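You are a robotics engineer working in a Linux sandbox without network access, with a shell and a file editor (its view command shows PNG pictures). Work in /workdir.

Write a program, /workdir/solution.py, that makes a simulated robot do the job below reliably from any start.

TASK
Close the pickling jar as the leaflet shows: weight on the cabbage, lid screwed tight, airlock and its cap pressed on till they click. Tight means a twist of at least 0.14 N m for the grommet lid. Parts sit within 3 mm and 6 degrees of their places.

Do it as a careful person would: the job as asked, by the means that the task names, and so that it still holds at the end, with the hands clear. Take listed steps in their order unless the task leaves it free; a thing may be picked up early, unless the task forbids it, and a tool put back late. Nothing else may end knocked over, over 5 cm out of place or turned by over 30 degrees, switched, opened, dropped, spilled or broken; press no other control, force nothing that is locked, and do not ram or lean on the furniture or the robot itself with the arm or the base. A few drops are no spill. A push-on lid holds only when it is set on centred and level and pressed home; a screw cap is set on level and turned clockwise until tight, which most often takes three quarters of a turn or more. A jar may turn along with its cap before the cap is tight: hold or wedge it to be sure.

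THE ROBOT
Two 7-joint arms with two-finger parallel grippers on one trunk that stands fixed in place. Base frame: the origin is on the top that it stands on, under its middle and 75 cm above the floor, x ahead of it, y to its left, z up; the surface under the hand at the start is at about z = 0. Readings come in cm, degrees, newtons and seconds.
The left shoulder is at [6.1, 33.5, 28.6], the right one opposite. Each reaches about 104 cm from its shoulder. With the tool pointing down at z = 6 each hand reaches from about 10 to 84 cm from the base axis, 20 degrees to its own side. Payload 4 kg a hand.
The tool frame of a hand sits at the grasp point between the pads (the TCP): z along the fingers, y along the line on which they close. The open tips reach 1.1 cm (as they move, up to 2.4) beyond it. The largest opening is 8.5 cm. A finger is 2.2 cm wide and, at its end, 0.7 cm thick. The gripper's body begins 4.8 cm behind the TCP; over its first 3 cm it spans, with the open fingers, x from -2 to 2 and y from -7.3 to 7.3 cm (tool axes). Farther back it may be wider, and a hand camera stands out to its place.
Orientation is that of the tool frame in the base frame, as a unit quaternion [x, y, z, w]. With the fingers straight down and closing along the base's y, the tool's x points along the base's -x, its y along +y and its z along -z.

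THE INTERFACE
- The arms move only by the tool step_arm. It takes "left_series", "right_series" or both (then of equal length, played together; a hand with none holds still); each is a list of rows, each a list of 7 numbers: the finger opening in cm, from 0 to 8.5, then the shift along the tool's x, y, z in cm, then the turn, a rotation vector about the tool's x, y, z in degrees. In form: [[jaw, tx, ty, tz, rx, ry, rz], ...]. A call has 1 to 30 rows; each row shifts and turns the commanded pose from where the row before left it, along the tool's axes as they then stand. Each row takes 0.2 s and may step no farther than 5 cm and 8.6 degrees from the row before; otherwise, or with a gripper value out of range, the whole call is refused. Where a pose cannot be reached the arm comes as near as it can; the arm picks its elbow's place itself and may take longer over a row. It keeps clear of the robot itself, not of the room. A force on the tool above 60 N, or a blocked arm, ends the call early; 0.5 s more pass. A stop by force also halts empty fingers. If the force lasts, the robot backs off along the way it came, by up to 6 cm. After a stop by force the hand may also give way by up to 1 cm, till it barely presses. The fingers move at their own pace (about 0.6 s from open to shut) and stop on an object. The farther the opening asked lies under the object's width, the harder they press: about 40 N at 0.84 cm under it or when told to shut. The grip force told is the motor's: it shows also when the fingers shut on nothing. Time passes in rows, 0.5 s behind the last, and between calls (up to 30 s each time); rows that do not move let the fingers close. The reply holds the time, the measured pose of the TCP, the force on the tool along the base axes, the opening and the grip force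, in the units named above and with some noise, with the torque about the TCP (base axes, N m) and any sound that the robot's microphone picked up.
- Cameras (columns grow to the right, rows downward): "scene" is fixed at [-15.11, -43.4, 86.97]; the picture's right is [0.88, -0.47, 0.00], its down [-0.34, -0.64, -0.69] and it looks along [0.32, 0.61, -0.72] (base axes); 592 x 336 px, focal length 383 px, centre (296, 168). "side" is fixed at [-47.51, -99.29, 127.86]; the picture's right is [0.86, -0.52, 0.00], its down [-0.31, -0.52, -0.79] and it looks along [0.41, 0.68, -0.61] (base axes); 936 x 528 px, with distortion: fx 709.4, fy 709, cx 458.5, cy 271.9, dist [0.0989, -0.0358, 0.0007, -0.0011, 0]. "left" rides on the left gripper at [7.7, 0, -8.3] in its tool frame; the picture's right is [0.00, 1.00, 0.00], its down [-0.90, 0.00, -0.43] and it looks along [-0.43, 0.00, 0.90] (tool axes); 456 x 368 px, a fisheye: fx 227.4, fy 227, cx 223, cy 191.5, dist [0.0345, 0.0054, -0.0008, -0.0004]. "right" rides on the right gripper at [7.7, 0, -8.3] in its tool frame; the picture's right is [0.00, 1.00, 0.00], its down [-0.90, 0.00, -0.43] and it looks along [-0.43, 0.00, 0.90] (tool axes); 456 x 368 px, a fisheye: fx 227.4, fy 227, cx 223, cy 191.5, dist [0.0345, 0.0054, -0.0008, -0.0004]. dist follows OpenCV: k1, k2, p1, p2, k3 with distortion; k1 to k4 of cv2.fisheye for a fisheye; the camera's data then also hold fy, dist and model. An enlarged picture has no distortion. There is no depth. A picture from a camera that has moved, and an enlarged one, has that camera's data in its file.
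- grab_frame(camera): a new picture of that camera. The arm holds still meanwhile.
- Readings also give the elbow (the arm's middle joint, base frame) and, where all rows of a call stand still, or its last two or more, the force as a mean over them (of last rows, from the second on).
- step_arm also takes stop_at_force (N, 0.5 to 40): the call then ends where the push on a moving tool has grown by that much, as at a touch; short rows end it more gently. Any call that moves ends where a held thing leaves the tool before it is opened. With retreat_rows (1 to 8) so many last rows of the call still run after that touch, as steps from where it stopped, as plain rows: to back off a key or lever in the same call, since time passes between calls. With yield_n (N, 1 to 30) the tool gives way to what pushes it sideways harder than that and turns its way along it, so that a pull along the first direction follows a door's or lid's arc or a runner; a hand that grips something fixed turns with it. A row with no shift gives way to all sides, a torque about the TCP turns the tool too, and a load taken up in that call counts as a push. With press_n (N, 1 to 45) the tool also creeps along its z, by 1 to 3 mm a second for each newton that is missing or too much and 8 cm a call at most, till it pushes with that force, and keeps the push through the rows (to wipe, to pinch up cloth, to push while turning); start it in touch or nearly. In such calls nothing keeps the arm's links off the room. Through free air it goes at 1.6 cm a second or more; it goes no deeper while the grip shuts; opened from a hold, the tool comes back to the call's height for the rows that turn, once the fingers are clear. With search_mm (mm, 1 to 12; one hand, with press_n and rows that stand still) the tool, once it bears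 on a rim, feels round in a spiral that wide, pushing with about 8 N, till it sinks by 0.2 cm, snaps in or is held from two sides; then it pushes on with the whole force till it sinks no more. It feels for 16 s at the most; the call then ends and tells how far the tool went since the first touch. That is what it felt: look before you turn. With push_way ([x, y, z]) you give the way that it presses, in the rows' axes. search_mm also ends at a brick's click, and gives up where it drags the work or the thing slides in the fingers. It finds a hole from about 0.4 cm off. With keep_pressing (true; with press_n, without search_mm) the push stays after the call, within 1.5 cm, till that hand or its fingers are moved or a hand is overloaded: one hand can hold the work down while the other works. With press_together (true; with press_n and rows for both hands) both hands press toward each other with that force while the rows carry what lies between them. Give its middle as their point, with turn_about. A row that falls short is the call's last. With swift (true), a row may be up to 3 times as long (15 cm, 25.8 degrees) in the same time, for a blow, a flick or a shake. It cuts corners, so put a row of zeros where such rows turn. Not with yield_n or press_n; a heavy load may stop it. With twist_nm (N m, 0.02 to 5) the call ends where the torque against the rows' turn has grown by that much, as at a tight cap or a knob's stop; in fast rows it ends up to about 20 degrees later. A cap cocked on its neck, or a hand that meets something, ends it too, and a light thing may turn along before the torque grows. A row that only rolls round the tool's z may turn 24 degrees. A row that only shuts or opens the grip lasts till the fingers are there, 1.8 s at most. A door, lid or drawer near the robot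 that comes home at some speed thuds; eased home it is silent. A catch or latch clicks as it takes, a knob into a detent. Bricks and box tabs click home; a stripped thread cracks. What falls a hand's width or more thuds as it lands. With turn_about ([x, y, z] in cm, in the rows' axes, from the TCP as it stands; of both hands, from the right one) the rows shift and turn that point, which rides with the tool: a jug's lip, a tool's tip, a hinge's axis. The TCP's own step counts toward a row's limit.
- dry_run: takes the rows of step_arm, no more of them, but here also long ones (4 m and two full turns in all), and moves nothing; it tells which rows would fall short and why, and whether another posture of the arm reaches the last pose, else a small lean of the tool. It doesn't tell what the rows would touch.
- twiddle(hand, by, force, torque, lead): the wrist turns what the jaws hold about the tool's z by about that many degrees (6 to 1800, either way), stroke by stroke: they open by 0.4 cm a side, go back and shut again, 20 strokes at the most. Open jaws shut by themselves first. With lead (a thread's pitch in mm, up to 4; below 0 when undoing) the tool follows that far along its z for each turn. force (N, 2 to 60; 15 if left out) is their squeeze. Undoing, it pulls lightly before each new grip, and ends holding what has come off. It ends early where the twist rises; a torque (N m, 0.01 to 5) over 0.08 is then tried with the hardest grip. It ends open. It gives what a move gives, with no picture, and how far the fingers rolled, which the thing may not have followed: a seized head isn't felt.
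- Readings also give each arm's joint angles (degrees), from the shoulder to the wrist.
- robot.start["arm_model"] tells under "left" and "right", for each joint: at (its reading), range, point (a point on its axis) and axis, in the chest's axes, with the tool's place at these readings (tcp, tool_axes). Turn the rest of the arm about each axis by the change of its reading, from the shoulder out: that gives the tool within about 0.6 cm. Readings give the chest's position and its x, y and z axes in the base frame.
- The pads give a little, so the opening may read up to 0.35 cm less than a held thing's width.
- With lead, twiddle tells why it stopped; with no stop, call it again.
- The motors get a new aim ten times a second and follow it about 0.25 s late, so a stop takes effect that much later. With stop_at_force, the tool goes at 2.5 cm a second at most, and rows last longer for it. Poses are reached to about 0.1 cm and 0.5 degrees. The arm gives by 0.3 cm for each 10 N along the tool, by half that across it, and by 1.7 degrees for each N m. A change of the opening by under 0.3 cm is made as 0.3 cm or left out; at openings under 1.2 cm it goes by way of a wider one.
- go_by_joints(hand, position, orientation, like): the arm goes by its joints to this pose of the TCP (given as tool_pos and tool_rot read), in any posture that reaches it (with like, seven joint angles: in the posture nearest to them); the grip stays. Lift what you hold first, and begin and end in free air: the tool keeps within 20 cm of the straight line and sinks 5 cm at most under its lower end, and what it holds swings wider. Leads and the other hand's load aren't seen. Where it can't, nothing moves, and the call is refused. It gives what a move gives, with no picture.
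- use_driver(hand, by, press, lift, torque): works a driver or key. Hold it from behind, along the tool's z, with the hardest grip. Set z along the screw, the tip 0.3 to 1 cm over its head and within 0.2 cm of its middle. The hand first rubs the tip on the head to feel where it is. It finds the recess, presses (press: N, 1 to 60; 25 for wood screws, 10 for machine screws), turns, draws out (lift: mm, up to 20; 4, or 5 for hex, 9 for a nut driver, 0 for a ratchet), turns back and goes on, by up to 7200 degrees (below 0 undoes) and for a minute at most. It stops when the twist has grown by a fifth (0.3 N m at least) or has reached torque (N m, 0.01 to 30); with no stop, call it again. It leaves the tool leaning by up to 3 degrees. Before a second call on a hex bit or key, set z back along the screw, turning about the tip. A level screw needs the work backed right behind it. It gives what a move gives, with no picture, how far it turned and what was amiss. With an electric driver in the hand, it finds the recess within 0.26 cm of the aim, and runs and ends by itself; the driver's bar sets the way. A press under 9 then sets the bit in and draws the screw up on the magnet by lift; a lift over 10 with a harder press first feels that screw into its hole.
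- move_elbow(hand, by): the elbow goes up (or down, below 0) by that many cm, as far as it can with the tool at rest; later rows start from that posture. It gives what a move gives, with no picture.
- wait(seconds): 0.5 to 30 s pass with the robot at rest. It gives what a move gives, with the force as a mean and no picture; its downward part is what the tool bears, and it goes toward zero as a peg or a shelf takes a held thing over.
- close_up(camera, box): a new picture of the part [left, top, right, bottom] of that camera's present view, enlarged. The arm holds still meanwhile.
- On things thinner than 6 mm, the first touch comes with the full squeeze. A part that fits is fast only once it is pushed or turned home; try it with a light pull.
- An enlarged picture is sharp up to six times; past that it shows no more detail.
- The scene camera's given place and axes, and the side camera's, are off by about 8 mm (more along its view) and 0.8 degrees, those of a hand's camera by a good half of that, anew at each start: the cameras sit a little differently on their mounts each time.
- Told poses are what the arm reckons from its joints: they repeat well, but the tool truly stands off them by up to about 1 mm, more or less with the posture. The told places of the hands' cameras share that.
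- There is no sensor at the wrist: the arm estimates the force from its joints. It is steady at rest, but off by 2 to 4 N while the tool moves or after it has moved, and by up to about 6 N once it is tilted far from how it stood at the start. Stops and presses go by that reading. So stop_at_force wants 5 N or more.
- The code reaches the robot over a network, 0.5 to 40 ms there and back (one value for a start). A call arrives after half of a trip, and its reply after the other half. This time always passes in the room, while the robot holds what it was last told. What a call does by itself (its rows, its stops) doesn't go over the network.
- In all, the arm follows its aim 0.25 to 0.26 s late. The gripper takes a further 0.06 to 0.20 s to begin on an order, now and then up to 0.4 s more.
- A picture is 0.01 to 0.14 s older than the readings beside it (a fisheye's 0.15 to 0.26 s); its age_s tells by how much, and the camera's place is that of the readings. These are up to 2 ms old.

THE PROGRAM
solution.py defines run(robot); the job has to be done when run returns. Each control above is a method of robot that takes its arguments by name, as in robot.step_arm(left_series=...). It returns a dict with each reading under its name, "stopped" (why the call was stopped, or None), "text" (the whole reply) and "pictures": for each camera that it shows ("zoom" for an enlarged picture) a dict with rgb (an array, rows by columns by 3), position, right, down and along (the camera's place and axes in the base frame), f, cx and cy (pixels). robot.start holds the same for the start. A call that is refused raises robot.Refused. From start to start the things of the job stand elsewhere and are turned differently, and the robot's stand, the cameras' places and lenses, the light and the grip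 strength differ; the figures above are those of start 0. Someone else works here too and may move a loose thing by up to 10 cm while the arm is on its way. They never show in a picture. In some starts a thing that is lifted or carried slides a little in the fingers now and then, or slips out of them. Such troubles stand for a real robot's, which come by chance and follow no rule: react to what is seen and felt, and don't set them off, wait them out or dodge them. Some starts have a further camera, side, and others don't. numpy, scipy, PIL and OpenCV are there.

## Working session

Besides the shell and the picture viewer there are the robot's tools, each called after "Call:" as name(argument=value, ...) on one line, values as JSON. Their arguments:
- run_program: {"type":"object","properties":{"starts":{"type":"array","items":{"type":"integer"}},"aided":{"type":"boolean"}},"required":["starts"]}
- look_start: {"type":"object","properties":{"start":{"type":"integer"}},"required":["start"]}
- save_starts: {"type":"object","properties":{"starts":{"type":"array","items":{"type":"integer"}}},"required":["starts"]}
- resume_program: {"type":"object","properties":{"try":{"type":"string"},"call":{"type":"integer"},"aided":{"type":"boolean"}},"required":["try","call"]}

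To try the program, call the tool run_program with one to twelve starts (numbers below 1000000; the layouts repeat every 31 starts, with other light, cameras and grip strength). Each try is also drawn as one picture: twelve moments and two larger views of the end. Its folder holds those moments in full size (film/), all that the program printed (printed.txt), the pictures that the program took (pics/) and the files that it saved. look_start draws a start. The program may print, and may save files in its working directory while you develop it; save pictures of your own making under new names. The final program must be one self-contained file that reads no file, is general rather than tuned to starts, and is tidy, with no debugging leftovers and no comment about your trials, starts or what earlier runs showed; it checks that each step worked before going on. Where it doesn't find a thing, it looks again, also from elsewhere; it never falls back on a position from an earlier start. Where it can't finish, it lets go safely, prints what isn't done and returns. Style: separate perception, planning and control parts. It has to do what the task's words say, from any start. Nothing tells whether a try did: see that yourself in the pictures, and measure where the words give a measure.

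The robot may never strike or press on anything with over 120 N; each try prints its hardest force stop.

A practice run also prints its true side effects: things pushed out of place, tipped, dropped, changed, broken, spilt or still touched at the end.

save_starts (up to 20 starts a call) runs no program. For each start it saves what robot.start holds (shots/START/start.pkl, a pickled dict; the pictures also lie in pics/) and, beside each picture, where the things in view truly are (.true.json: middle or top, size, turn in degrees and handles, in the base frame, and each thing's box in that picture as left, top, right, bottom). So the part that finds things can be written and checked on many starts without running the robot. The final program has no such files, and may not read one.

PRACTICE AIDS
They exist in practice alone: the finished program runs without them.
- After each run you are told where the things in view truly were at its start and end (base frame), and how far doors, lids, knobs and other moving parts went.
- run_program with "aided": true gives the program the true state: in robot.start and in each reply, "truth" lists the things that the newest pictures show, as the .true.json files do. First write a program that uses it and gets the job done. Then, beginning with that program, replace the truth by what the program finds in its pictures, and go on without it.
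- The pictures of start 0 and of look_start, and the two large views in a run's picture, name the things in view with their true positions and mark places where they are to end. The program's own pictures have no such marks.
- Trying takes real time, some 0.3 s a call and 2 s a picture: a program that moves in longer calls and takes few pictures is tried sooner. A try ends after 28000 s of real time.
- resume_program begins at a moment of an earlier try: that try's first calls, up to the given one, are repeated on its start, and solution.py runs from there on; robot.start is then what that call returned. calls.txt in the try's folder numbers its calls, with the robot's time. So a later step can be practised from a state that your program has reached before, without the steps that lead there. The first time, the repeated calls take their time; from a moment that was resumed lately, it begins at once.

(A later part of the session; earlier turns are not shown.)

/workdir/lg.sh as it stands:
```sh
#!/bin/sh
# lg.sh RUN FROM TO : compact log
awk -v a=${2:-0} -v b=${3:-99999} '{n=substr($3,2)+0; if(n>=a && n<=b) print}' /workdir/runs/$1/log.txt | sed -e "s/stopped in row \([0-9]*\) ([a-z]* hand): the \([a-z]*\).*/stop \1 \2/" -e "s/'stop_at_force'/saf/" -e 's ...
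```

```bash
cd /workdir && cat src/f_job.py
```

```text
# ======================================================================================
# The job
# ======================================================================================

ATTEMPTS = 8
CALIBRATION_VIEWS = ((-135, 0, 20), (-45, -20, 34), (45, 0, 20), (135, 15, 30), (90, -35, 20), (0, -15, 24), (-90, 10, 26))
LID_PRESS = 20          # keeps the jar from turning along with its lid
TIGHT = 0.3             # the twist that counts as tight, with room for the error of the reading


class Job:
    """The leaflet's steps, each of them checked and tried again where it fails."""

    def __init__(self, robot):
        self.bench = Bench()
        self.places = self.bench.places
        self.planner = Planner(self.bench)
        self.right, self.left = (Hand(robot, side, self.planner) for side in ("right", "left"))
        self.hands = {hand.arm: hand for hand in (self.right, self.left)}
        self.arms = [(self.right.arm, 0.0), (self.left.arm, 1.5)]
        self.seated = set()

    # ---- looking ----

    def claim(self, hand):
        """Give a hand the room over the bench."""
        (self.left if hand is self.right else self.right).park()

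    def hover(self, hand, x, y):
        """An overview from high above a spot."""
        self.claim(hand)
        hand.rise(TRAVEL_HEIGHT + 4)
        if not (hand.go_high((x, y, 42)) or hand.go_home() and hand.go_high((x, y, 42))):
            raise Trouble("the hand cannot get above the bench")
        return hand.eye.overview()

    def find_board(self):
        found = []
        for y in (-17, -45, 10, -31, -3):
            view = self.hover(self.right, 29, y)
            found.append((*find_board(view), view))
            if found[-1][0] > 0.85:
                break
        score, self.bench.board, view = max(found, key=lambda entry: entry[0])
        if score < 0.55:
            raise Trouble("the board is not to be seen")
        return view

    def survey(self, parts):
        """Look for loose parts from one spot after the other, until all of them are found."""
        missing = list(parts)
        for part in missing:
            self.places.pop(part, None)
        for across, along in ((3, 0), (3, 20), (3, -20), (-3, 32), (-3, -32), (12, 10), (12, -10)):
            x, y, _ = self.bench.board.outer((across, along, 0))
            view = self.hover(self.right, x, min(y, 12))
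            for part in list(missing):
                fit = self.right.eye.search(view, part)
                if fit:
                    self.places[part] = fit.place
                    missing.remove(part)
            if not missing:
                return
        raise Trouble("not to be seen: " + ", ".join(part.name for part in missing))

    def approach(self, hand, part, choices, distance=22.0):
        """Bring the camera to where it sees a part well; False if there is no such place."""
        route = self.planner.viewpoint(hand.arm, part, choices, hand.width, hand.load, distance)
        return route is not None and hand.enter(route)

    def inspect(self, hand, part):
        """Look at a part from any handy side."""
        self.claim(hand)
        choices = [(abs(tilt) / 15, tool_axes(azimuth, tilt)) for azimuth in range(0, 360, 45) for tilt in (0, -20, 20)]
        if not (self.approach(hand, part, choices) or self.approach(hand, part, choices[1::2], 32.0)):
            raise Trouble(f"there is no view of the {part.name}")

    def sight(self, hand, part):
        """Measure a part anew from where the hand is; if it is gone, look round for it."""
        if part is LID and part in self.seated:
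            return self.sight_lid(hand)
        fit = hand.eye.resting(part, part.middle(self.places[part]), 1.5)
        if not fit.shows(part):
            fit = hand.eye.search(hand.eye.overview(), part)
        if fit is None:
            del self.places[part]
            raise Trouble(f"the {part.name} is not where it was")
        self.places[part] = fit.place
        if part is JAR:
            self.shift_jar(fit.place.foot)

    def sight_lid(self, hand):
        """Measure where the jar stands by the lid on it."""
        fit = hand.eye.near(LID, self.places[LID], 0.05)
        if not fit.shows(LID):
            fit = hand.eye.near(LID, self.places[LID], 0.05, reach=11.0)
        if not fit.shows(LID):
            raise Trouble("the lid on the jar is not to be seen")
        self.shift_jar(fit.place.foot)

    def shift_jar(self, spot):
        for part in (JAR, *self.seated):
            self.places[part] = Place(np.array([*spot[:2], self.places[part].foot[2]]), UP)

    def sight_load(self, hand):
        """Measure the part in the fingers; returns how far it has shifted."""
        load, fit = hand.load, hand.eye.held()
        if not fit.shows(load.part):
            return 0.0
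        hand.load = replace(load, place=fit.place.seen_from(hand.pose))
        return norm(hand.load.place.foot - load.place.foot)

    def calibrate(self, hand):
        """Learn how a hand's camera sits, from views of the lid from several sides."""
        mount, sightings, misses = hand.eye.mount, [], np.ones(1)
        place = self.places[LID]
        height, slack = LID.middle(place)[2], 0.2
        if place.tilt < 3 and LID not in self.seated:
            height, slack = self.bench.floor(place.foot) + LID.height / 2, 0.02
        facing = np.degrees(np.arctan2(*(hand.arm.shoulder - place.foot)[1::-1]))
        for azimuth, tilt, distance in CALIBRATION_VIEWS:
            choices = [(abs(a) / 40 + abs(b) / 15, tool_axes(facing + azimuth + a, tilt + b))
                       for a in (0, 30, -30, 60, -60) for b in (0, 15, -15)]
            if self.approach(hand, LID, choices, distance):
                fit = hand.eye.near(LID, place, 3, 0.7 if place.tilt < 3 else 5)
                if not fit.shows(LID):
                    break
                sightings.append((fit.view.told, fit.view.camera.inner(LID.middle(fit.place))))
                if len(sightings) >= 5:
                    misses = mount.calibrate(sightings, height, slack)
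                    if misses.max() < 0.12:
                        break
        mount.known = misses.max() < 0.4
        if not mount.known:
            mount.error = np.zeros(6)
            self.sight(hand, LID)
            raise Trouble(f"the views of the {hand.side} camera do not agree")

    def ready(self, hand):
        self.claim(hand)
        if not hand.eye.mount.known:
            self.calibrate(hand)

    def prepare(self):
        """Find the board and the parts, and measure them with a camera whose seat is known."""
        view = self.find_board()
        self.survey(PARTS)
        self.ready(self.right)
        self.bench.board = find_board(view)[1]
        self.survey(PARTS)

    # ---- taking and bringing ----

    def come_by(self, route, part):
        """Go to the first pose of a route, with a last look at a part on the way; False if the arm cannot."""
        hand, old = self.hands[route.arm], self.places[part]
        choices = [(0, route.poses[0].axes)]
        viewing = self.planner.viewpoint(hand.arm, part, choices, hand.width, hand.load, 19.0, route.poses)
        on_the_way = viewing is not None and hand.enter(viewing)
        if not on_the_way:
            self.inspect(hand, part)
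        self.sight(hand, part)
        new = self.places[part]
        leeway = 0.8 if part is JAR or part in self.seated else 0.3
        if norm(part.middle(new) - part.middle(old)) > leeway or angle(new.axis, old.axis) > 4:
            raise Trouble(f"the {part.name} is not quite where it was seen")
        if on_the_way:
            hand.move(*viewing.poses[1:3])
        return on_the_way or hand.enter(route)

    def reach_for(self, grasp, route):
        """Come near a part with the fingers open; returns the pose at which to close them, or None."""
        hand, part = self.hands[route.arm], grasp.part
        self.ready(hand)
        hand.rise()
        hand.set_jaw(grasp.opening)
        old = self.places[part]
        if not self.come_by(route, LID if part in self.seated and LID in self.seated else part):
            return None
        new, middle = self.places[part], part.middle(old)
        start, pose = (pose.turned(align(old.axis, new.axis), middle).shifted(part.middle(new) - middle)
                       for pose in route.poses[:2])
        hand.move(start)
        hand.way_out = start
        return pose

    def take(self, ways):
        """Pick a part up by the first of the ways that the arm can follow."""
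        for grasp, route in ways:
            hand, pose = self.hands[route.arm], self.reach_for(grasp, route)
            if pose is None:
                continue
            if hand.feel(pose, 0.5):
                raise Trouble(f"the fingers met something on the way to the {grasp.part.name}")
            hand.grip(grasp)
            del self.places[grasp.part]
            hand.back_out()
            return hand
        return None

    def put_down(self, hand):
        """Set the held part on a free spot of the board."""
        part = hand.load.part
        route = next((route for route in self.planner.set_downs(hand.arm, hand.load, 3) if hand.enter(route)), None)
        if route is None:
            raise Trouble(f"there is no room to put the {part.name} down")
        hand.way_out = route.poses[0]
        hand.feel(route.poses[1].shifted(-0.3 * UP), 0.15)
        self.places[part] = hand.load_place
        hand.release(1.5)
        self.inspect(hand, part)
        self.sight(hand, part)

    def fetch(self, part):
        """The hand that holds a part so that it can be brought to the jar."""
        for hand in self.hands.values():
            if hand.load and self.planner.deliveries(hand.arm, hand.load):
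                return hand
            if hand.load:
                self.put_down(hand)
        for _ in range(3):
            hand = self.take(self.planner.to_the_jar(self.arms, part))
            if hand and self.sight_load(hand) < 0.7:
                return hand
            hand = hand or self.take(self.planner.into_the_open(self.arms, part))
            if hand is None:
                break
            self.put_down(hand)
        self.inspect(self.right, part)
        self.sight(self.right, part)
        raise Trouble(f"the {part.name} is out of the fingers' reach")

    def bring(self, hand):
        """Carry the held part over the jar and line it up; returns the tool's pose at the end of its way down."""
        part = hand.load.part
        for route in self.planner.deliveries(hand.arm, hand.load, 3):
            hover, end = (hand.load.place.carried_by(pose).foot[2] - self.places[JAR].foot[2] for pose in route.poses)
            if not self.come_by(route, LID if LID in self.seated else JAR):
                continue
            for _ in range(3):
                hand.move(hand.load.pose_near(self.places[JAR].raised(hover), route.poses[0]))
                if self.sight_load(hand) < 0.3:
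                    break
            hand.way_out = hand.load.pose_near(self.places[JAR].raised(hover), route.poses[0])
            hand.move(hand.way_out.shifted(-1.5 * UP))
            return hand.way_out.shifted((end - hover) * UP)
        raise Trouble(f"the arm cannot bring the {part.name} to the jar")

    def standing_off(self, hand):
        """How far the held part is above its seat."""
        return hand.load_place.foot[2] - self.places[JAR].at(hand.load.part.seat)[2]

    def let_go(self, hand, above=0.0):
        part = hand.load.part
        self.seated.add(part)
        self.places[part] = self.places[JAR].raised(part.seat + above)
        hand.release(1.0)
        hand.back_out()

    def check(self, hand, part):
        """See that a part sits where it should."""
        hand.eye.near(part, self.places[part], 0.05, 0.5)
        self.inspect(hand, part)
        self.sight(hand, LID if LID in self.seated else JAR)
        hand.eye.near(part, self.places[part], 0.05, 0.5)

    # ---- the steps ----

    def lay_in(self, part):
        """Lower a part to its seat, or as near as the fingers can go, and let it go."""
        hand = self.fetch(part)
        pose = self.bring(hand)
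        if hand.feel(pose, 0.3) and hand.pose.origin[2] > pose.origin[2] + 0.6:
            raise Trouble(f"the {part.name} caught on the way in")
        self.let_go(hand)
        self.check(hand, part)

    def set_lid(self):
        hand = self.fetch(LID)
        pose = self.bring(hand)
        if not hand.feel(pose.shifted(-0.3 * UP), 0.15) or self.standing_off(hand) > THREAD_RISE + 0.35:
            raise Trouble("the lid did not come to sit on the thread")
        self.let_go(hand, THREAD_RISE)

    def stroke(self, hand, grasp, start, sweep):
        """One clockwise turn of the lid; returns the twist that the lid bore at its end."""
        lid = self.places[LID]
        if hand.feel(start, 0.3):
            raise Trouble("the fingers met something on the way to the lid")
        hand.way_out = None
        hand.grip(grasp)
        hand.press(LID_PRESS, hand.still(5))
        if not hand.twist(lid.foot, sweep - 6, LID_PRESS, twist_nm=0.45):
            hand.twist(lid.foot, 6, LID_PRESS)
        held = hand.reading("torque")[2]
        turned = angle(hand.pose.axes[:, 1], start.axes[:, 1])
        self.places[LID] = lid.raised(max(-THREAD_PITCH * turned / 360, self.places[JAR].at(LID.seat)[2] - lid.foot[2]))
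        hand.release(grasp.opening - grasp.hold.width)
        twist = held - hand.reading("torque")[2]
        if twist < TIGHT:
            start = start.shifted(0.5 * UP)
            hand.move(*(start.turned(turn(-left * UP), lid.foot) for left in np.linspace(turned, 0, 1 + int(np.ceil(turned / 8)))))
        return twist

    def tighten_lid(self):
        for grasp, sweep, route in self.planner.from_above(self.arms, LID, LID.holds[0], (150, 90, 45)):
            hand, pose = self.hands[route.arm], self.reach_for(grasp, route)
            if pose is None:
                continue
            for _ in range(0, 1000, sweep):
                if self.stroke(hand, grasp, grasp.load().pose_near(self.places[LID], pose), sweep) >= TIGHT:
                    hand.move(hand.pose.shifted(3.5 * UP))
                    self.places[LID] = self.places[JAR].raised(LID.seat)
                    return self.check(hand, LID)
            raise Trouble("the lid does not get tight")
        raise Trouble("no hand can turn the lid")

    def press_until_click(self, hand, forces):
        height = hand.pose.origin[2]
        for force in forces:
            if not hand.clicked and hand.pose.origin[2] > height - 0.6:
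                hand.press(force, hand.still(6))
        return hand.clicked

    def press_home(self, part):
        """Press on a part from above with the fingertips, which bear more than a grip does."""
        for grasp, _, route in self.planner.from_above(self.arms, part, part.crown):
            hand, pose = self.hands[route.arm], self.reach_for(grasp, route)
            if pose is None:
                continue
            hand.clicked = False
            hand.feel(pose.shifted(-0.8 * UP), 0.2)
            clicked = self.press_until_click(hand, (20, 30, 38, 45, 45))
            hand.back_out()
            if clicked:
                return hand
        raise Trouble(f"the {part.name} does not click")

    def click_on(self, part):
        """Set a part on and press it home, harder and harder until it clicks."""
        clicked = False
        if part not in self.seated:
            hand = self.fetch(part)
            pose = self.bring(hand)
            hand.clicked = False
            hand.feel(pose.shifted(-0.5 * UP), 0.15)
            if self.standing_off(hand) > 0.5:
                hand.press(10, hand.still(3), search_mm=3)
            if self.standing_off(hand) > 0.5:
                raise Trouble(f"the {part.name} caught on the way in")
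            clicked = self.press_until_click(hand, (12, 18, 24))
            self.let_go(hand)
        if not clicked:
            hand = self.press_home(part)
        self.check(hand, part)

    def recover(self):
        """Get the hands clear, and look for what has gone missing."""
        for hand in self.hands.values():
            if hand.load and hand.load.part in self.seated:
                hand.release(2.0)
            if not hand.parked:
                hand.rise()
        held = [hand.load.part for hand in self.hands.values() if hand.load]
        missing = [part for part in PARTS if part not in self.places and part not in held]
        if missing and self.right.eye.mount.known:
            self.survey(missing)

    def attempt(self, step):
        """Try a step until it works; False if it never does."""
        for count in range(ATTEMPTS):
            try:
                if count:
                    self.recover()
                step()
                return True
            except Trouble as trouble:
                print(f"Trouble: {trouble}")
        return False

    def leave(self):
        """Put down what is still held, and take the hands away."""
        for hand in self.hands.values():
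            try:
                hand.rise()
                if hand.load:
                    self.put_down(hand)
            except Trouble as trouble:
                print(f"Trouble: {trouble}")

    def do(self):
        steps = [("find the parts", self.prepare),
                 ("put the weight on the cabbage", partial(self.lay_in, WEIGHT)),
                 ("set the lid on", self.set_lid),
                 ("screw the lid tight", self.tighten_lid),
                 ("press the airlock cup on", partial(self.click_on, CUP)),
                 ("put the float bell in", partial(self.lay_in, BELL)),
                 ("press the vent cap on", partial(self.click_on, CAP))]
        while steps and self.attempt(steps[0][1]):
            steps.pop(0)
        self.leave()
        print("Not done: " + "; ".join(name for name, _ in steps) if steps else "The jar is closed.")


def run(robot):
    Job(robot).do()
```

```bash
cd /workdir && ls runs | tail -8; ./lg.sh 023_start45 0 9999 200 | grep -v "move err" | head -150
```

```text
021_start8
022_start0
023_start3
023_start44
023_start45
023_start47
023_start8
023_start9
 0.0 0 #0 STEP prepare
 61.6 52 #21 fit see jar q0.98 s0.80 [22.14 2.39 0.52] t0.0 err [ 0.15 0.39 -0.58] true tilt 0 r [57, 16, -2, 68, 0, 97, 122]
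 61.6 53 #22 fit see lid q0.98 s0.78 [34.77 12.88 0.18] t0.0 err [-0.03 0.38 -0.92] true tilt 0 r [57, 16, -2, 68, 0, 97, 122]
 61.6 53 #23 fit see weight q1.00 s0.84 [ 32.19 -17.44 0.19] t0.1 err [ 0.19 0.75 -0.91] true tilt 0 r [57, 16, -2, 68, 0, 97, 122]
 61.6 54 #24 fit see airlock cup q0.99 s0.91 [12.25 -1.18 1.99] t89.1 err [ 0.31 0.35 -0.74] true tilt 91 r [57, 16, -2, 68, 0, 97, 122]
 61.6 56 #25 fit see float bell q0.79 s0.65 [12.54 10.01 1.66] t88.9 err [0.66 0.02 0.71] true tilt 89 r [57, 16, -2, 68, 0, 97, 122]
 61.6 57 #26 fit see float bell q0.48 s0.43 [15.14 5.12 2.17] t90.4 err [ 8.4 -5.64 1.16] true tilt 89 r [57, 16, -2, 68, 0, 97, 122]
 61.6 58 #27 fit see float bell q0.40 s0.32 [ 33.08 -19.98 2.14] t90.1 err [ 26.38 -30.27 1.13] true tilt 89 r [57, 16, -2, 68, 0, 97, 122]
 61.6 60 #28 fit see float bell q0.29 s0.19 [32.86 18.36 2.15] t90.0 err [26.15 7.93 1.14] true tilt 89 r [57, 16, -2, 68, 0, 97, 122]
 61.6 61 #29 fit see vent cap q1.00 s0.80 [12.76 -7.02 0.32] t0.1 err [ 0.36 0.48 -0.78] true tilt 0 r [57, 16, -2, 68, 0, 97, 122]
 82.0 74 #34 fit see lid q1.00 s0.89 [34.44 12.68 -0.29] t0.2 err [-0.36 0.17 -1.39] true tilt 0 r [60, 42, 2, 77, -1, 60, -135]
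 91.0 82 #40 fit see lid q0.99 s0.84 [34.05 12.57 -0.03] t0.2 err [-0.75 0.07 -1.13] true tilt 0 r [47, 40, -1, 55, -18, 94, -64]
 102.2 91 #46 fit see lid q1.00 s0.84 [35.05 12.43 -0.27] t0.2 err [ 0.25 -0.06 -1.37] true tilt 0 r [55, 39, -2, 84, 2, 57, 46]
 111.6 99 #52 fit see lid q1.00 s0.90 [34.67 12.94 -0.18] t0.1 err [-0.13 0.44 -1.28] true tilt 0 r [50, 39, 0, 68, -14, 79, 117]
 119.9 106 #58 fit see lid q1.00 s0.79 [35.7 12.21 0.06] t0.1 err [ 0.9 -0.29 -1.04] true tilt 0 r [75, 45, -1, 76, 35, 75, 58]
 119.9 106 #58 calib [-0.23 0.44 -1.3 0.09 -0.18 0.43] [0.03 0.04 0.01 0.04 0.04]
 126.8 113 #63 fit see jar q0.93 s0.55 [21.91 2.13 1.12] t0.0 err [-0.09 0.13 0.02] true tilt 0 r [56, 16, -4, 67, 1, 97, 121]
 126.8 114 #64 fit see lid q0.99 s0.79 [34.75 12.61 1.1 ] t0.1 err [-0.06 0.11 0. ] true tilt 0 r [56, 16, -4, 67, 1, 97, 121]
 126.8 115 #65 fit see weight q1.00 s0.89 [ 31.89 -17.98 1.1 ] t0.0 err [-0.11 0.22 0. ] true tilt 0 r [56, 16, -4, 67, 1, 97, 121]
 126.8 116 #66 fit see airlock cup q1.00 s0.93 [11.91 -1.37 2.88] t90.4 err [-0.01 0.16 0.05] true tilt 91 r [56, 16, -4, 67, 1, 97, 121]
 126.8 118 #67 fit see float bell q0.95 s0.65 [11.86 10.14 0.99] t88.7 err [-0.02 0.18 0.05] true tilt 89 r [56, 16, -4, 67, 1, 97, 121]
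 126.8 119 #68 fit see vent cap q1.00 s0.83 [12.36 -7.31 1.1 ] t0.1 err [-0.04 0.18 0. ] true tilt 0 r [56, 16, -4, 67, 1, 97, 121]
 126.8 119 #68 STEP weight
 126.8 119 #68 pickups weight deliveries 1s [('right', 1.8, 0, 0, 2.0), ('right', 1.8, 0, 0, 2.0), ('right', 1.8, 0, 0, 2.0)]
 136.0 125 #74 fit see weight q1.00 s0.83 [ 31.94 -18.14 1.1 ] t0.1 err [-0.06 0.06 -0. ] true tilt 0 r [32, 15, 7, 127, -3, 37, 108]
 141.0 129 #77 step 13 {saf: 6.0} [31.98, -18.18, 5.33] F [-0.2, 1.3, 0.4] T 0.0 w 3.84 
 142.3 131 #78 grip right weight 1.76 [ 31.99 -18.17 5.34]
 144.8 134 #81 fit held weight q1.00 s0.87 [ 31.83 -18.11 7.05] t0.4 err [-0.07 0. -0.05] true tilt 0 r [34, 18, 6, 130, -3, 33, 104]
 148.6 139 #85 fit see jar q0.90 s0.61 [21.95 1.93 1.13] t0.1 err [-0.03 -0.06 0.03] true tilt 0 r [48, 13, -2, 117, 0, 50, 110]
 152.1 143 #89 fit held weight q0.97 s0.81 [22. 1.89 16.43] t1.1 err [-0.14 -0.01 -0.07] true tilt 1 offjar [ 0.1 -0.1] r [59, 17, -7, 107, 2, 56, 93]
 156.7 149 #91 step 16 {saf: 6.0} [22.13, 1.88, 14.61] F [-0.1, 0.6, 0.2] T -0.05 w 1.76 
 156.7 149 #91 let go weight off -0.02
 160.3 153 #95 fit see weight q1.00 s0.85 [22.02 1.95 10.33] t0.0 err [-0.09 0.05 0.03] true tilt 0 offjar [ 0.1 -0.1] r [59, 17, -7, 106, 1, 57, 94]
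 171.7 161 #101 fit see jar q0.92 s0.68 [21.98 2.04 1.12] t0.1 err [-0.04 0.04 0.02] true tilt 0 r [65, 12, -1, 104, 0, 64, -21]
 171.7 162 #102 fit see weight q1.00 s0.86 [22.06 1.94 10.32] t0.0 err [-0.03 0.04 0.02] true tilt 0 offjar [ 0.1 -0.1] r [65, 12, -1, 104, 0, 64, -21]
 171.7 162 #102 STEP set_lid
 171.7 163 #102 pickups lid deliveries 1s [('right', 4.5, 0, 0, 1.1), ('right', 4.5, 0, 0, 1.1), ('right', 4.5, 0, 0, 1.3)]
 187.6 174 #109 fit see lid q1.00 s0.88 [34.72 12.53 1.1 ] t0.1 err [-0.08 0.03 0. ] true tilt 0 r [55, 42, -2, 77, 2, 60, 142]
 192.3 177 #112 step 12 {saf: 6.0} [34.7, 12.48, 5.25] F [-0.2, 0.5, 0.6] T -0.06 w 6.57 
 193.7 179 #113 grip right lid 4.61 [34.69 12.49 5.29]
 196.2 183 #116 fit held lid q1.00 s0.81 [34.73 12.6 6.97] t0.3 err [-0.07 -0.01 -0.13] true tilt 0 r [57, 42, -1, 83, 1, 55, 142]
 199.4 188 #120 fit see jar q0.89 s0.67 [21.98 2.16 1.11] t0.2 err [-0.02 0.14 0.01] true tilt 0 r [62, 30, 4, 90, -2, 61, 122]
 202.8 193 #124 fit held lid q1.00 s0.79 [22.04 2.1 16.41] t0.1 err [-0.06 -0. -0.09] true tilt 0 offjar [0.1 0.1] r [66, 17, 1, 106, 0, 57, 115]
 205.6 197 #126 step 13 {saf: 6.0} [21.92, 2.28, 18.65] F [-0.1, 0.2, 1.3] T -0.05 w 4.61 ['stop 7 force
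 206.9 199 #127 step 10 {saf: 6.0} [21.88, 2.22, 18.6] F [-0.4, 0.1, 1.2] T -0.06 w 4.61 ['stop 4 force
 206.9 199 #127 TROUBLE the lid did not come to sit on the thread
 213.9 208 #133 fit see jar q0.90 s0.67 [21.97 2.17 1.11] t0.3 err [-0.03 0.14 0.01] true tilt 0 r [61, 30, 1, 90, 0, 60, 120]
 217.3 213 #137 fit held lid q1.00 s0.79 [21.99 2.21 16.38] t0.1 err [-0.01 0.01 -0.12] true tilt 0 offjar [0. 0.2] r [66, 17, 0, 106, 0, 57, 114]
 220.8 218 #139 step 12 {saf: 6.0} [21.92, 2.03, 18.12] F [-0.3, 0.6, 1.1] T -0.06 w 4.61 ['stop 10 force
 221.9 220 #140 step 6 {saf: 6.0} [21.92, 2.03, 18.12] F [-0.5, 0.3, 0.9] T -0.08 w 4.61 ['stop 3 force
 221.9 220 #140 let go lid off 0.51
 223.9 222 #142 STEP tighten_lid
 223.9 222 #142 from_above 0s [('right', 0, 150, 0.1), ('right', 0, 150, 0.1), ('right', 0, 150, 0.6)]
 230.7 228 #149 fit see lid q1.00 s0.85 [21.94 2.07 13.9 ] t0.1 err [-0.06 0.07 0. ] true tilt 0 offjar [0. 0.] r [60, 15, -3, 99, 1, 66, 117]
 235.7 231 #152 step 12 {saf: 6.0} [21.99, 2.09, 18.13] F [-0.6, 0.1, 1.0] T 0.07 w 6.48 
 237.0 233 #153 grip right lid 4.61 [21.99 2.05 18.14]
 238.5 236 #154 step 5 {'press_n': 20} [21.99, 2.06, 18.13] F [-3.3, -5.5, 20.7] T 0.11 w 4.61 
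 244.8 248 #155 step 29 {'press_n': 20, 'twist_nm': 0.45} [22.01, 2.05, 17.97] F [-3.5, -6.6, 21.9] T -0.06 w 4.61 
 247.8 253 #156 step 12 {'press_n': 3} [22.01, 2.05, 17.98] F [-1.2, -1.1, 4.1] T -0.09 w 4.61 
 253.5 257 #158 stroke twist 0.00 lid z 13.75
 254.6 258 #159 step 3 {saf: 6.0} [21.97, 2.03, 17.91] F [-0.3, 0.3, 2.0] T 0.05 w 6.68 
 255.9 259 #160 grip right lid 4.61 [21.97 2.05 17.94]
 257.4 262 #161 step 5 {'press_n': 20} [21.97, 2.06, 17.93] F [-2.6, -3.9, 19.8] T -0.03 w 4.61 
 263.8 274 #162 step 29 {'press_n': 20, 'twist_nm': 0.45} [21.99, 2.1, 17.75] F [-1.1, -2.1, 19.6] T -0.04 w 4.56 
 266.7 279 #163 step 12 {'press_n': 3} [21.98, 2.09, 17.75] F [1.3, 2.9, 2.3] T -0.07 w 4.56 
 272.5 284 #165 stroke twist -0.07 lid z 13.59
 273.7 284 #166 step 3 {saf: 6.0} [21.93, 2.07, 17.72] F [-0.4, 0.3, 0.1] T -0.03 w 6.57 
 275.0 286 #167 grip right lid 4.52 [21.93 2.08 17.74]
 276.5 289 #168 step 5 {'press_n': 20} [21.93, 2.09, 17.73] F [-2.5, -4.0, 19.7] T -0.06 w 4.52 
 282.8 303 #169 step 29 {'press_n': 20, 'twist_nm': 0.45} [22.06, 2.14, 17.46] F [0.0, -1.2, 19.0] T 0.1 w 4.48 
 285.7 309 #170 step 12 {'press_n': 3} [22.05, 2.14, 17.47] F [1.7, 2.9, 3.4] T 0.06 w 4.48 
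 291.8 315 #172 stroke twist 0.03 lid z 13.43
 292.7 315 #173 step 2 {saf: 6.0} [21.91, 2.14, 17.65] F [-1.2, -0.4, 0.7] T 0.12 w 6.48 
 294.0 317 #174 grip right lid 4.52 [21.91 2.12 17.68]
 295.6 320 #175 step 5 {'press_n': 20} [21.92, 2.12, 17.66] F [-2.4, -3.5, 18.6] T 0.09 w 4.52 
 300.8 331 #176 step 29 {'press_n': 20, 'twist_nm': 0.45} [21.93, 2.22, 17.42] F [-1.4, 0.9, 0.7] T -0.12 w 4.48 ['stop 24 torque
 302.1 334 #177 step 4 {'press_n': 20} [22.0, 2.38, 17.4] F [-3.2, -2.5, 19.0] T 0.85 w 4.48 
 305.1 339 #178 step 12 {'press_n': 3} [22.05, 2.37, 17.41] F [-1.8, 2.8, 2.2] T 0.24 w 4.48 
 306.4 340 #179 stroke twist 0.83 lid z 13.31
 308.3 342 #182 fit see lid q1.00 s0.78 [22. 2.39 13.29] t0.1 err [-0.1 0.08 -0.01] true tilt 0 offjar [0. 0.] r [73, 17, 9, 106, -3, 58, 2]
 314.7 348 #188 fit see lid q1.00 s0.85 [22.02 2.36 13.31] t0.1 err [-0.07 0.06 0.01] true tilt 0 offjar [0. 0.] r [65, 10, -2, 99, 0, 70, -22]
 314.7 349 #189 fit see lid q1.00 s0.85 [22.02 2.35 13.31] t0.1 err [-0.07 0.05 0.01] true tilt 0 offjar [0. 0.] r [65, 10, -2, 99, 0, 70, -22]
 314.7 349 #189 STEP airlock cup
 314.7 350 #189 pickups airlock cup deliveries 2s []
 314.7 356 #189 pickups airlock cup set_downs 6s [('right', 3.5, 73, 28, 10.7), ('right', 3.5, 81, 0, 11.0), ('right', 3.5, 73, 0, 11.1)]
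 330.4 368 #196 fit see airlock cup q0.99 s0.91 [11.9 -1.48 2.86] t90.2 err [-0.02 0.05 0.05] true tilt 91 r [83, 23, 0, 99, 7, 75, 22]
 336.8 374 #199 step 13 {saf: 6.0} [13.07, 7.15, 4.67] F [-0.3, 0.7, 0.8] T 0.02 w 6.48 
 338.1 375 #200 grip right airlock cup 3.51 [13.06 7.16 4.71]
 350.7 392 #204 step 23 {saf: 6.0} [27.5, -16.61, 4.72] F [-0.1, 0.4, 1.8] T 0.03 w 3.4 ['stop 23 force
 352.0 394 #205 step 3 {saf: 6.0} [27.5, -16.62, 4.72] F [0.1, 0.3, 1.5] T 0.06 w 3.4 ['stop 3 force
 364.8 405 #213 fit see airlock cup q0.98 s0.94 [ 17.68 -16.13 2.78] t89.1 err [-0.03 0.08 -0.05] true tilt 90 r [38, 4, -2, 136, 1, 40, 50]
 364.8 407 #213 pickups airlock cup deliveries 2s [('right', 3.5, 55, 0, 4.7), ('right', 3.5, 65, 0, 5.2), ('right', 3.5, -55, 0, 5.2)]
 378.5 418 #220 fit see airlock cup q1.00 s0.90 [ 17.61 -16.14 2.77] t89.0 err [-0.1 0.06 -0.05] true tilt 90 r [24, 25, -1, 118, -16, 69, -18]
 384.1 422 #223 step 13 {saf: 6.0} [24.21, -16.53, 3.91] F [0.1, 0.7, 2.2] T 0.02 w 5.47 
 385.5 424 #224 grip right airlock cup 3.44 [ 24.22 -16.52 3.92]
 388.0 428 #227 fit held airlock cup q0.97 s0.86 [ 17.62 -16.2 8.91] t89.9 err [0.01 0.09 0.01] true tilt 90 r [22, 34, -1, 118, -16, 60, -15]
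 394.4 437 #231 fit see lid q0.99 s0.78 [22.02 2.26 13.3 ] t0.0 err [-0.08 -0.04 0. ] true tilt 0 offjar [0. 0.] r [-17, 44, -43, 115, -23, 61, 132]
 398.2 442 #235 fit held airlock cup q0.92 s0.80 [22. 2.26 18.77] t0.2 err [-0.11 0.05 -0.03] true tilt 0 offjar [ 0. -0.1] r [-6, 37, -48, 109, -32, 62, 120]
 404.3 450 #237 step 23 {saf: 6.0} [22.88, 1.63, 20.99] F [1.0, 0.2, 2.9] T 0.11 w 3.44 ['stop 23 force
 405.6 452 #238 step 4 {saf: 6.0} [22.87, 1.61, 20.99] F [0.8, 1.2, 2.8] T 0.11 w 3.44 ['stop 4 force
 407.3 455 #239 step 6 {'press_n': 12} [22.89, 1.63, 20.97] F [1.6, 0.7, 13.3] T 0.23 w 3.44 
 409.0 458 #240 step 6 {'press_n': 18} [22.87, 1.64, 20.95] F [1.4, 0.4, 18.8] T 0.28 w 3.44 
 410.7 461 #241 step 6 {'press_n': 24} [22.89, 1.61, 20.85] F [1.6, 0.5, 24.3] T 0.4 w 3.44 ['heard: snap']
 410.7 461 #241 let go airlock cup off -0.05
 413.6 466 #242 step 12 {'press_n': 3} [22.89, 1.61, 20.87] F [0.8, 3.0, 4.9] T 0.49 w 3.44 
 417.5 470 #246 fit see airlock cup q1.00 s0.94 [22.05 2.26 14.33] t0.3 err [-0.07 -0.03 0.03] true tilt 0 offjar [0. 0.] r [-6, 37, -49, 109, -31, 62, 119]
 428.7 480 #252 fit see lid q1.00 s0.85 [22.03 2.36 13.31] t0.3 err [-0.07 0.06 0.01] true tilt 0 offjar [0. 0.] r [63, 9, -4, 93, 1, 78, -22]
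 428.7 480 #253 fit see airlock cup q1.00 s0.95 [22.02 2.33 14.32] t0.1 err [-0.08 0.04 0.02] true tilt 0 offjar [0. 0.] r [63, 9, -4, 93, 1, 78, -22]
 428.7 480 #253 STEP float bell
 428.7 484 #253 pickups float bell deliveries 4s [('right', 0.8, -90, 0, 7.0), ('right', 0.8, 90, 0, 7.7), ('right', 0.8, -81, 0, 7.7)]
 443.1 495 #260 fit see float bell q0.97 s0.80 [11.85 10.03 0.95] t87.9 err [-0.02 0.06 0.05] true tilt 89 r [86, 31, -2, 104, 0, 44, -96]
 448.2 498 #263 step 12 {saf: 6.0} [6.95, 10.64, 3.2] F [-0.6, 1.2, 1.3] T 0.05 w 2.32 
 449.5 499 #264 grip right float bell 0.76 [ 6.95 10.64 3.19]
 451.9 503 #267 fit held float bell q0.98 s0.87 [11.86 10.05 6.56] t88.1 err [-0.02 -0.02 -0.25] true tilt 89 r [85, 33, -2, 106, -1, 41, -94]
 451.9 503 #267 viewpoint lid 0.0s None
 451.9 504 #268 dry_run right hand would fall short: row 9 (row 9: joint 6, 7 at its end (1 is at the shoulder); short by 1.7 cm and 13.0 degrees; another posture of the arm reaches the last pose)
 451.9 504 #269 dry_run right hand would fall short: row 10, 11 (row 10: joint 6, 7 at its end (1 is at the shoulder); short by 2.2 cm and 16.0 degrees; another posture of the arm reaches the last pos
 451.9 505 #270 dry_run right hand would fall short: row 10, 11, 12 (row 10: joint 6, 7 at its end (1 is at the shoulder); short by 2.9 cm and 21.0 degrees; another posture of the arm reaches the last
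 451.9 505 #271 dry_run right hand would fall short: row 11, 12, 13 (row 11: joint 6, 7 at its end (1 is at the shoulder); short by 3.8 cm and 29.0 degrees; another posture of the arm reaches the last
 467.7 521 #273 swing with load True
 470.2 524 #277 fit see lid q1.00 s0.72 [21.98 2.45 13.3 ] t0.2 err [-0.11 0.15 -0. ] true tilt 0 offjar [0. 0.] r [59, 26, -2, 78, 1, 76, 119]
 471.9 526 #279 REFUSED go_by_joints it found no way there; nothing moved
 471.9 526 #279 swing with load False
 474.6 529 #280 swing with load True
 474.6 530 #281 REFUSED go_by_joints it found no way there; nothing moved
 474.6 530 #281 swing with load False
 474.6 530 #282 REFUSED go_by_joints it found no way there; nothing moved
 474.6 530 #282 swing with load False
 474.6 530 #282 enter failed [23.16 0.35 29.95]
 474.6 530 #282 TROUBLE the arm cannot bring the float bell to the jar
 474.6 530 #282 viewpoint lid 0.0s None
 477.1 533 #283 go_by_joints ['heard: thud', 'stopped (right hand): the held thing left the tool; the commanded pose is now the measured']
 477.1 533 #283 TROUBLE the float bell is no longer in the fingers
 480.2 538 #287 fit see float bell q0.98 s0.81 [ 36.12 -12.08 2.21] t91.4 err [-0.16 0.29 0.05] true tilt 90 r [56, 16, -4, 67, 1, 97, 121]
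 480.2 539 #287 pickups float bell deliveries 1s []
 480.2 549 #287 pickups float bell set_downs 10s [('right', 2.1, -115, -28, 12.4), ('right', 2.1, -107, -28, 13.0), ('right', 2.1, 115, -28, 13.2)]
 498.8 564 #293 fit see float bell q1.00 s0.80 [ 36.23 -12.25 2.17] t90.4 err [-0.04 0.12 0.05] true tilt 90 r [50, 19, 2, 109, 27, 58, 69]
 505.1 569 #296 step 13 {saf: 6.0} [36.09, -11.74, 4.27] F [-0.1, -0.4, -0.1] T 0.12 w 4.76 
 509.2 574 #298 TROUBLE the fingers did not close on the float bell
 512.8 577 #300 pickups float bell deliveries 1s []
 512.8 591 #300 pickups float bell set_downs 15s []
 536.2 608 #305 fit see float bell q0.99 s0.81 [ 37.07 -12.72 2.11] t93.3 err [-0.03 0.09 -0.15] true tilt 90 r [30, 22, -3, 115, 1, 43, 147]
 536.2 609 #305 TROUBLE the float bell is out of the fingers' reach
 539.2 611 #306 pickups float bell deliveries 0s []
 539.2 624 #306 pickups float bell set_downs 13s []
 557.0 637 #311 fit see float bell q1.00 s0.84 [ 37.1 -12.71 1.95] t91.8 err [-0.01 0.09 -0.23] true tilt 90 r [28, 22, -3, 116, 2, 43, 148]
 557.0 637 #311 TROUBLE the float bell is out of the fingers' reach
 560.2 640 #312 pickups float bell deliveries 1s []
 560.2 653 #312 pickups float bell set_downs 14s []
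 578.9 667 #317 fit see float bell q1.00 s0.83 [ 37.11 -12.69 1.92] t91.6 err [ 0.01 0.12 -0.25] true tilt 90 r [28, 22, -3, 115, 2, 42, 148]
```

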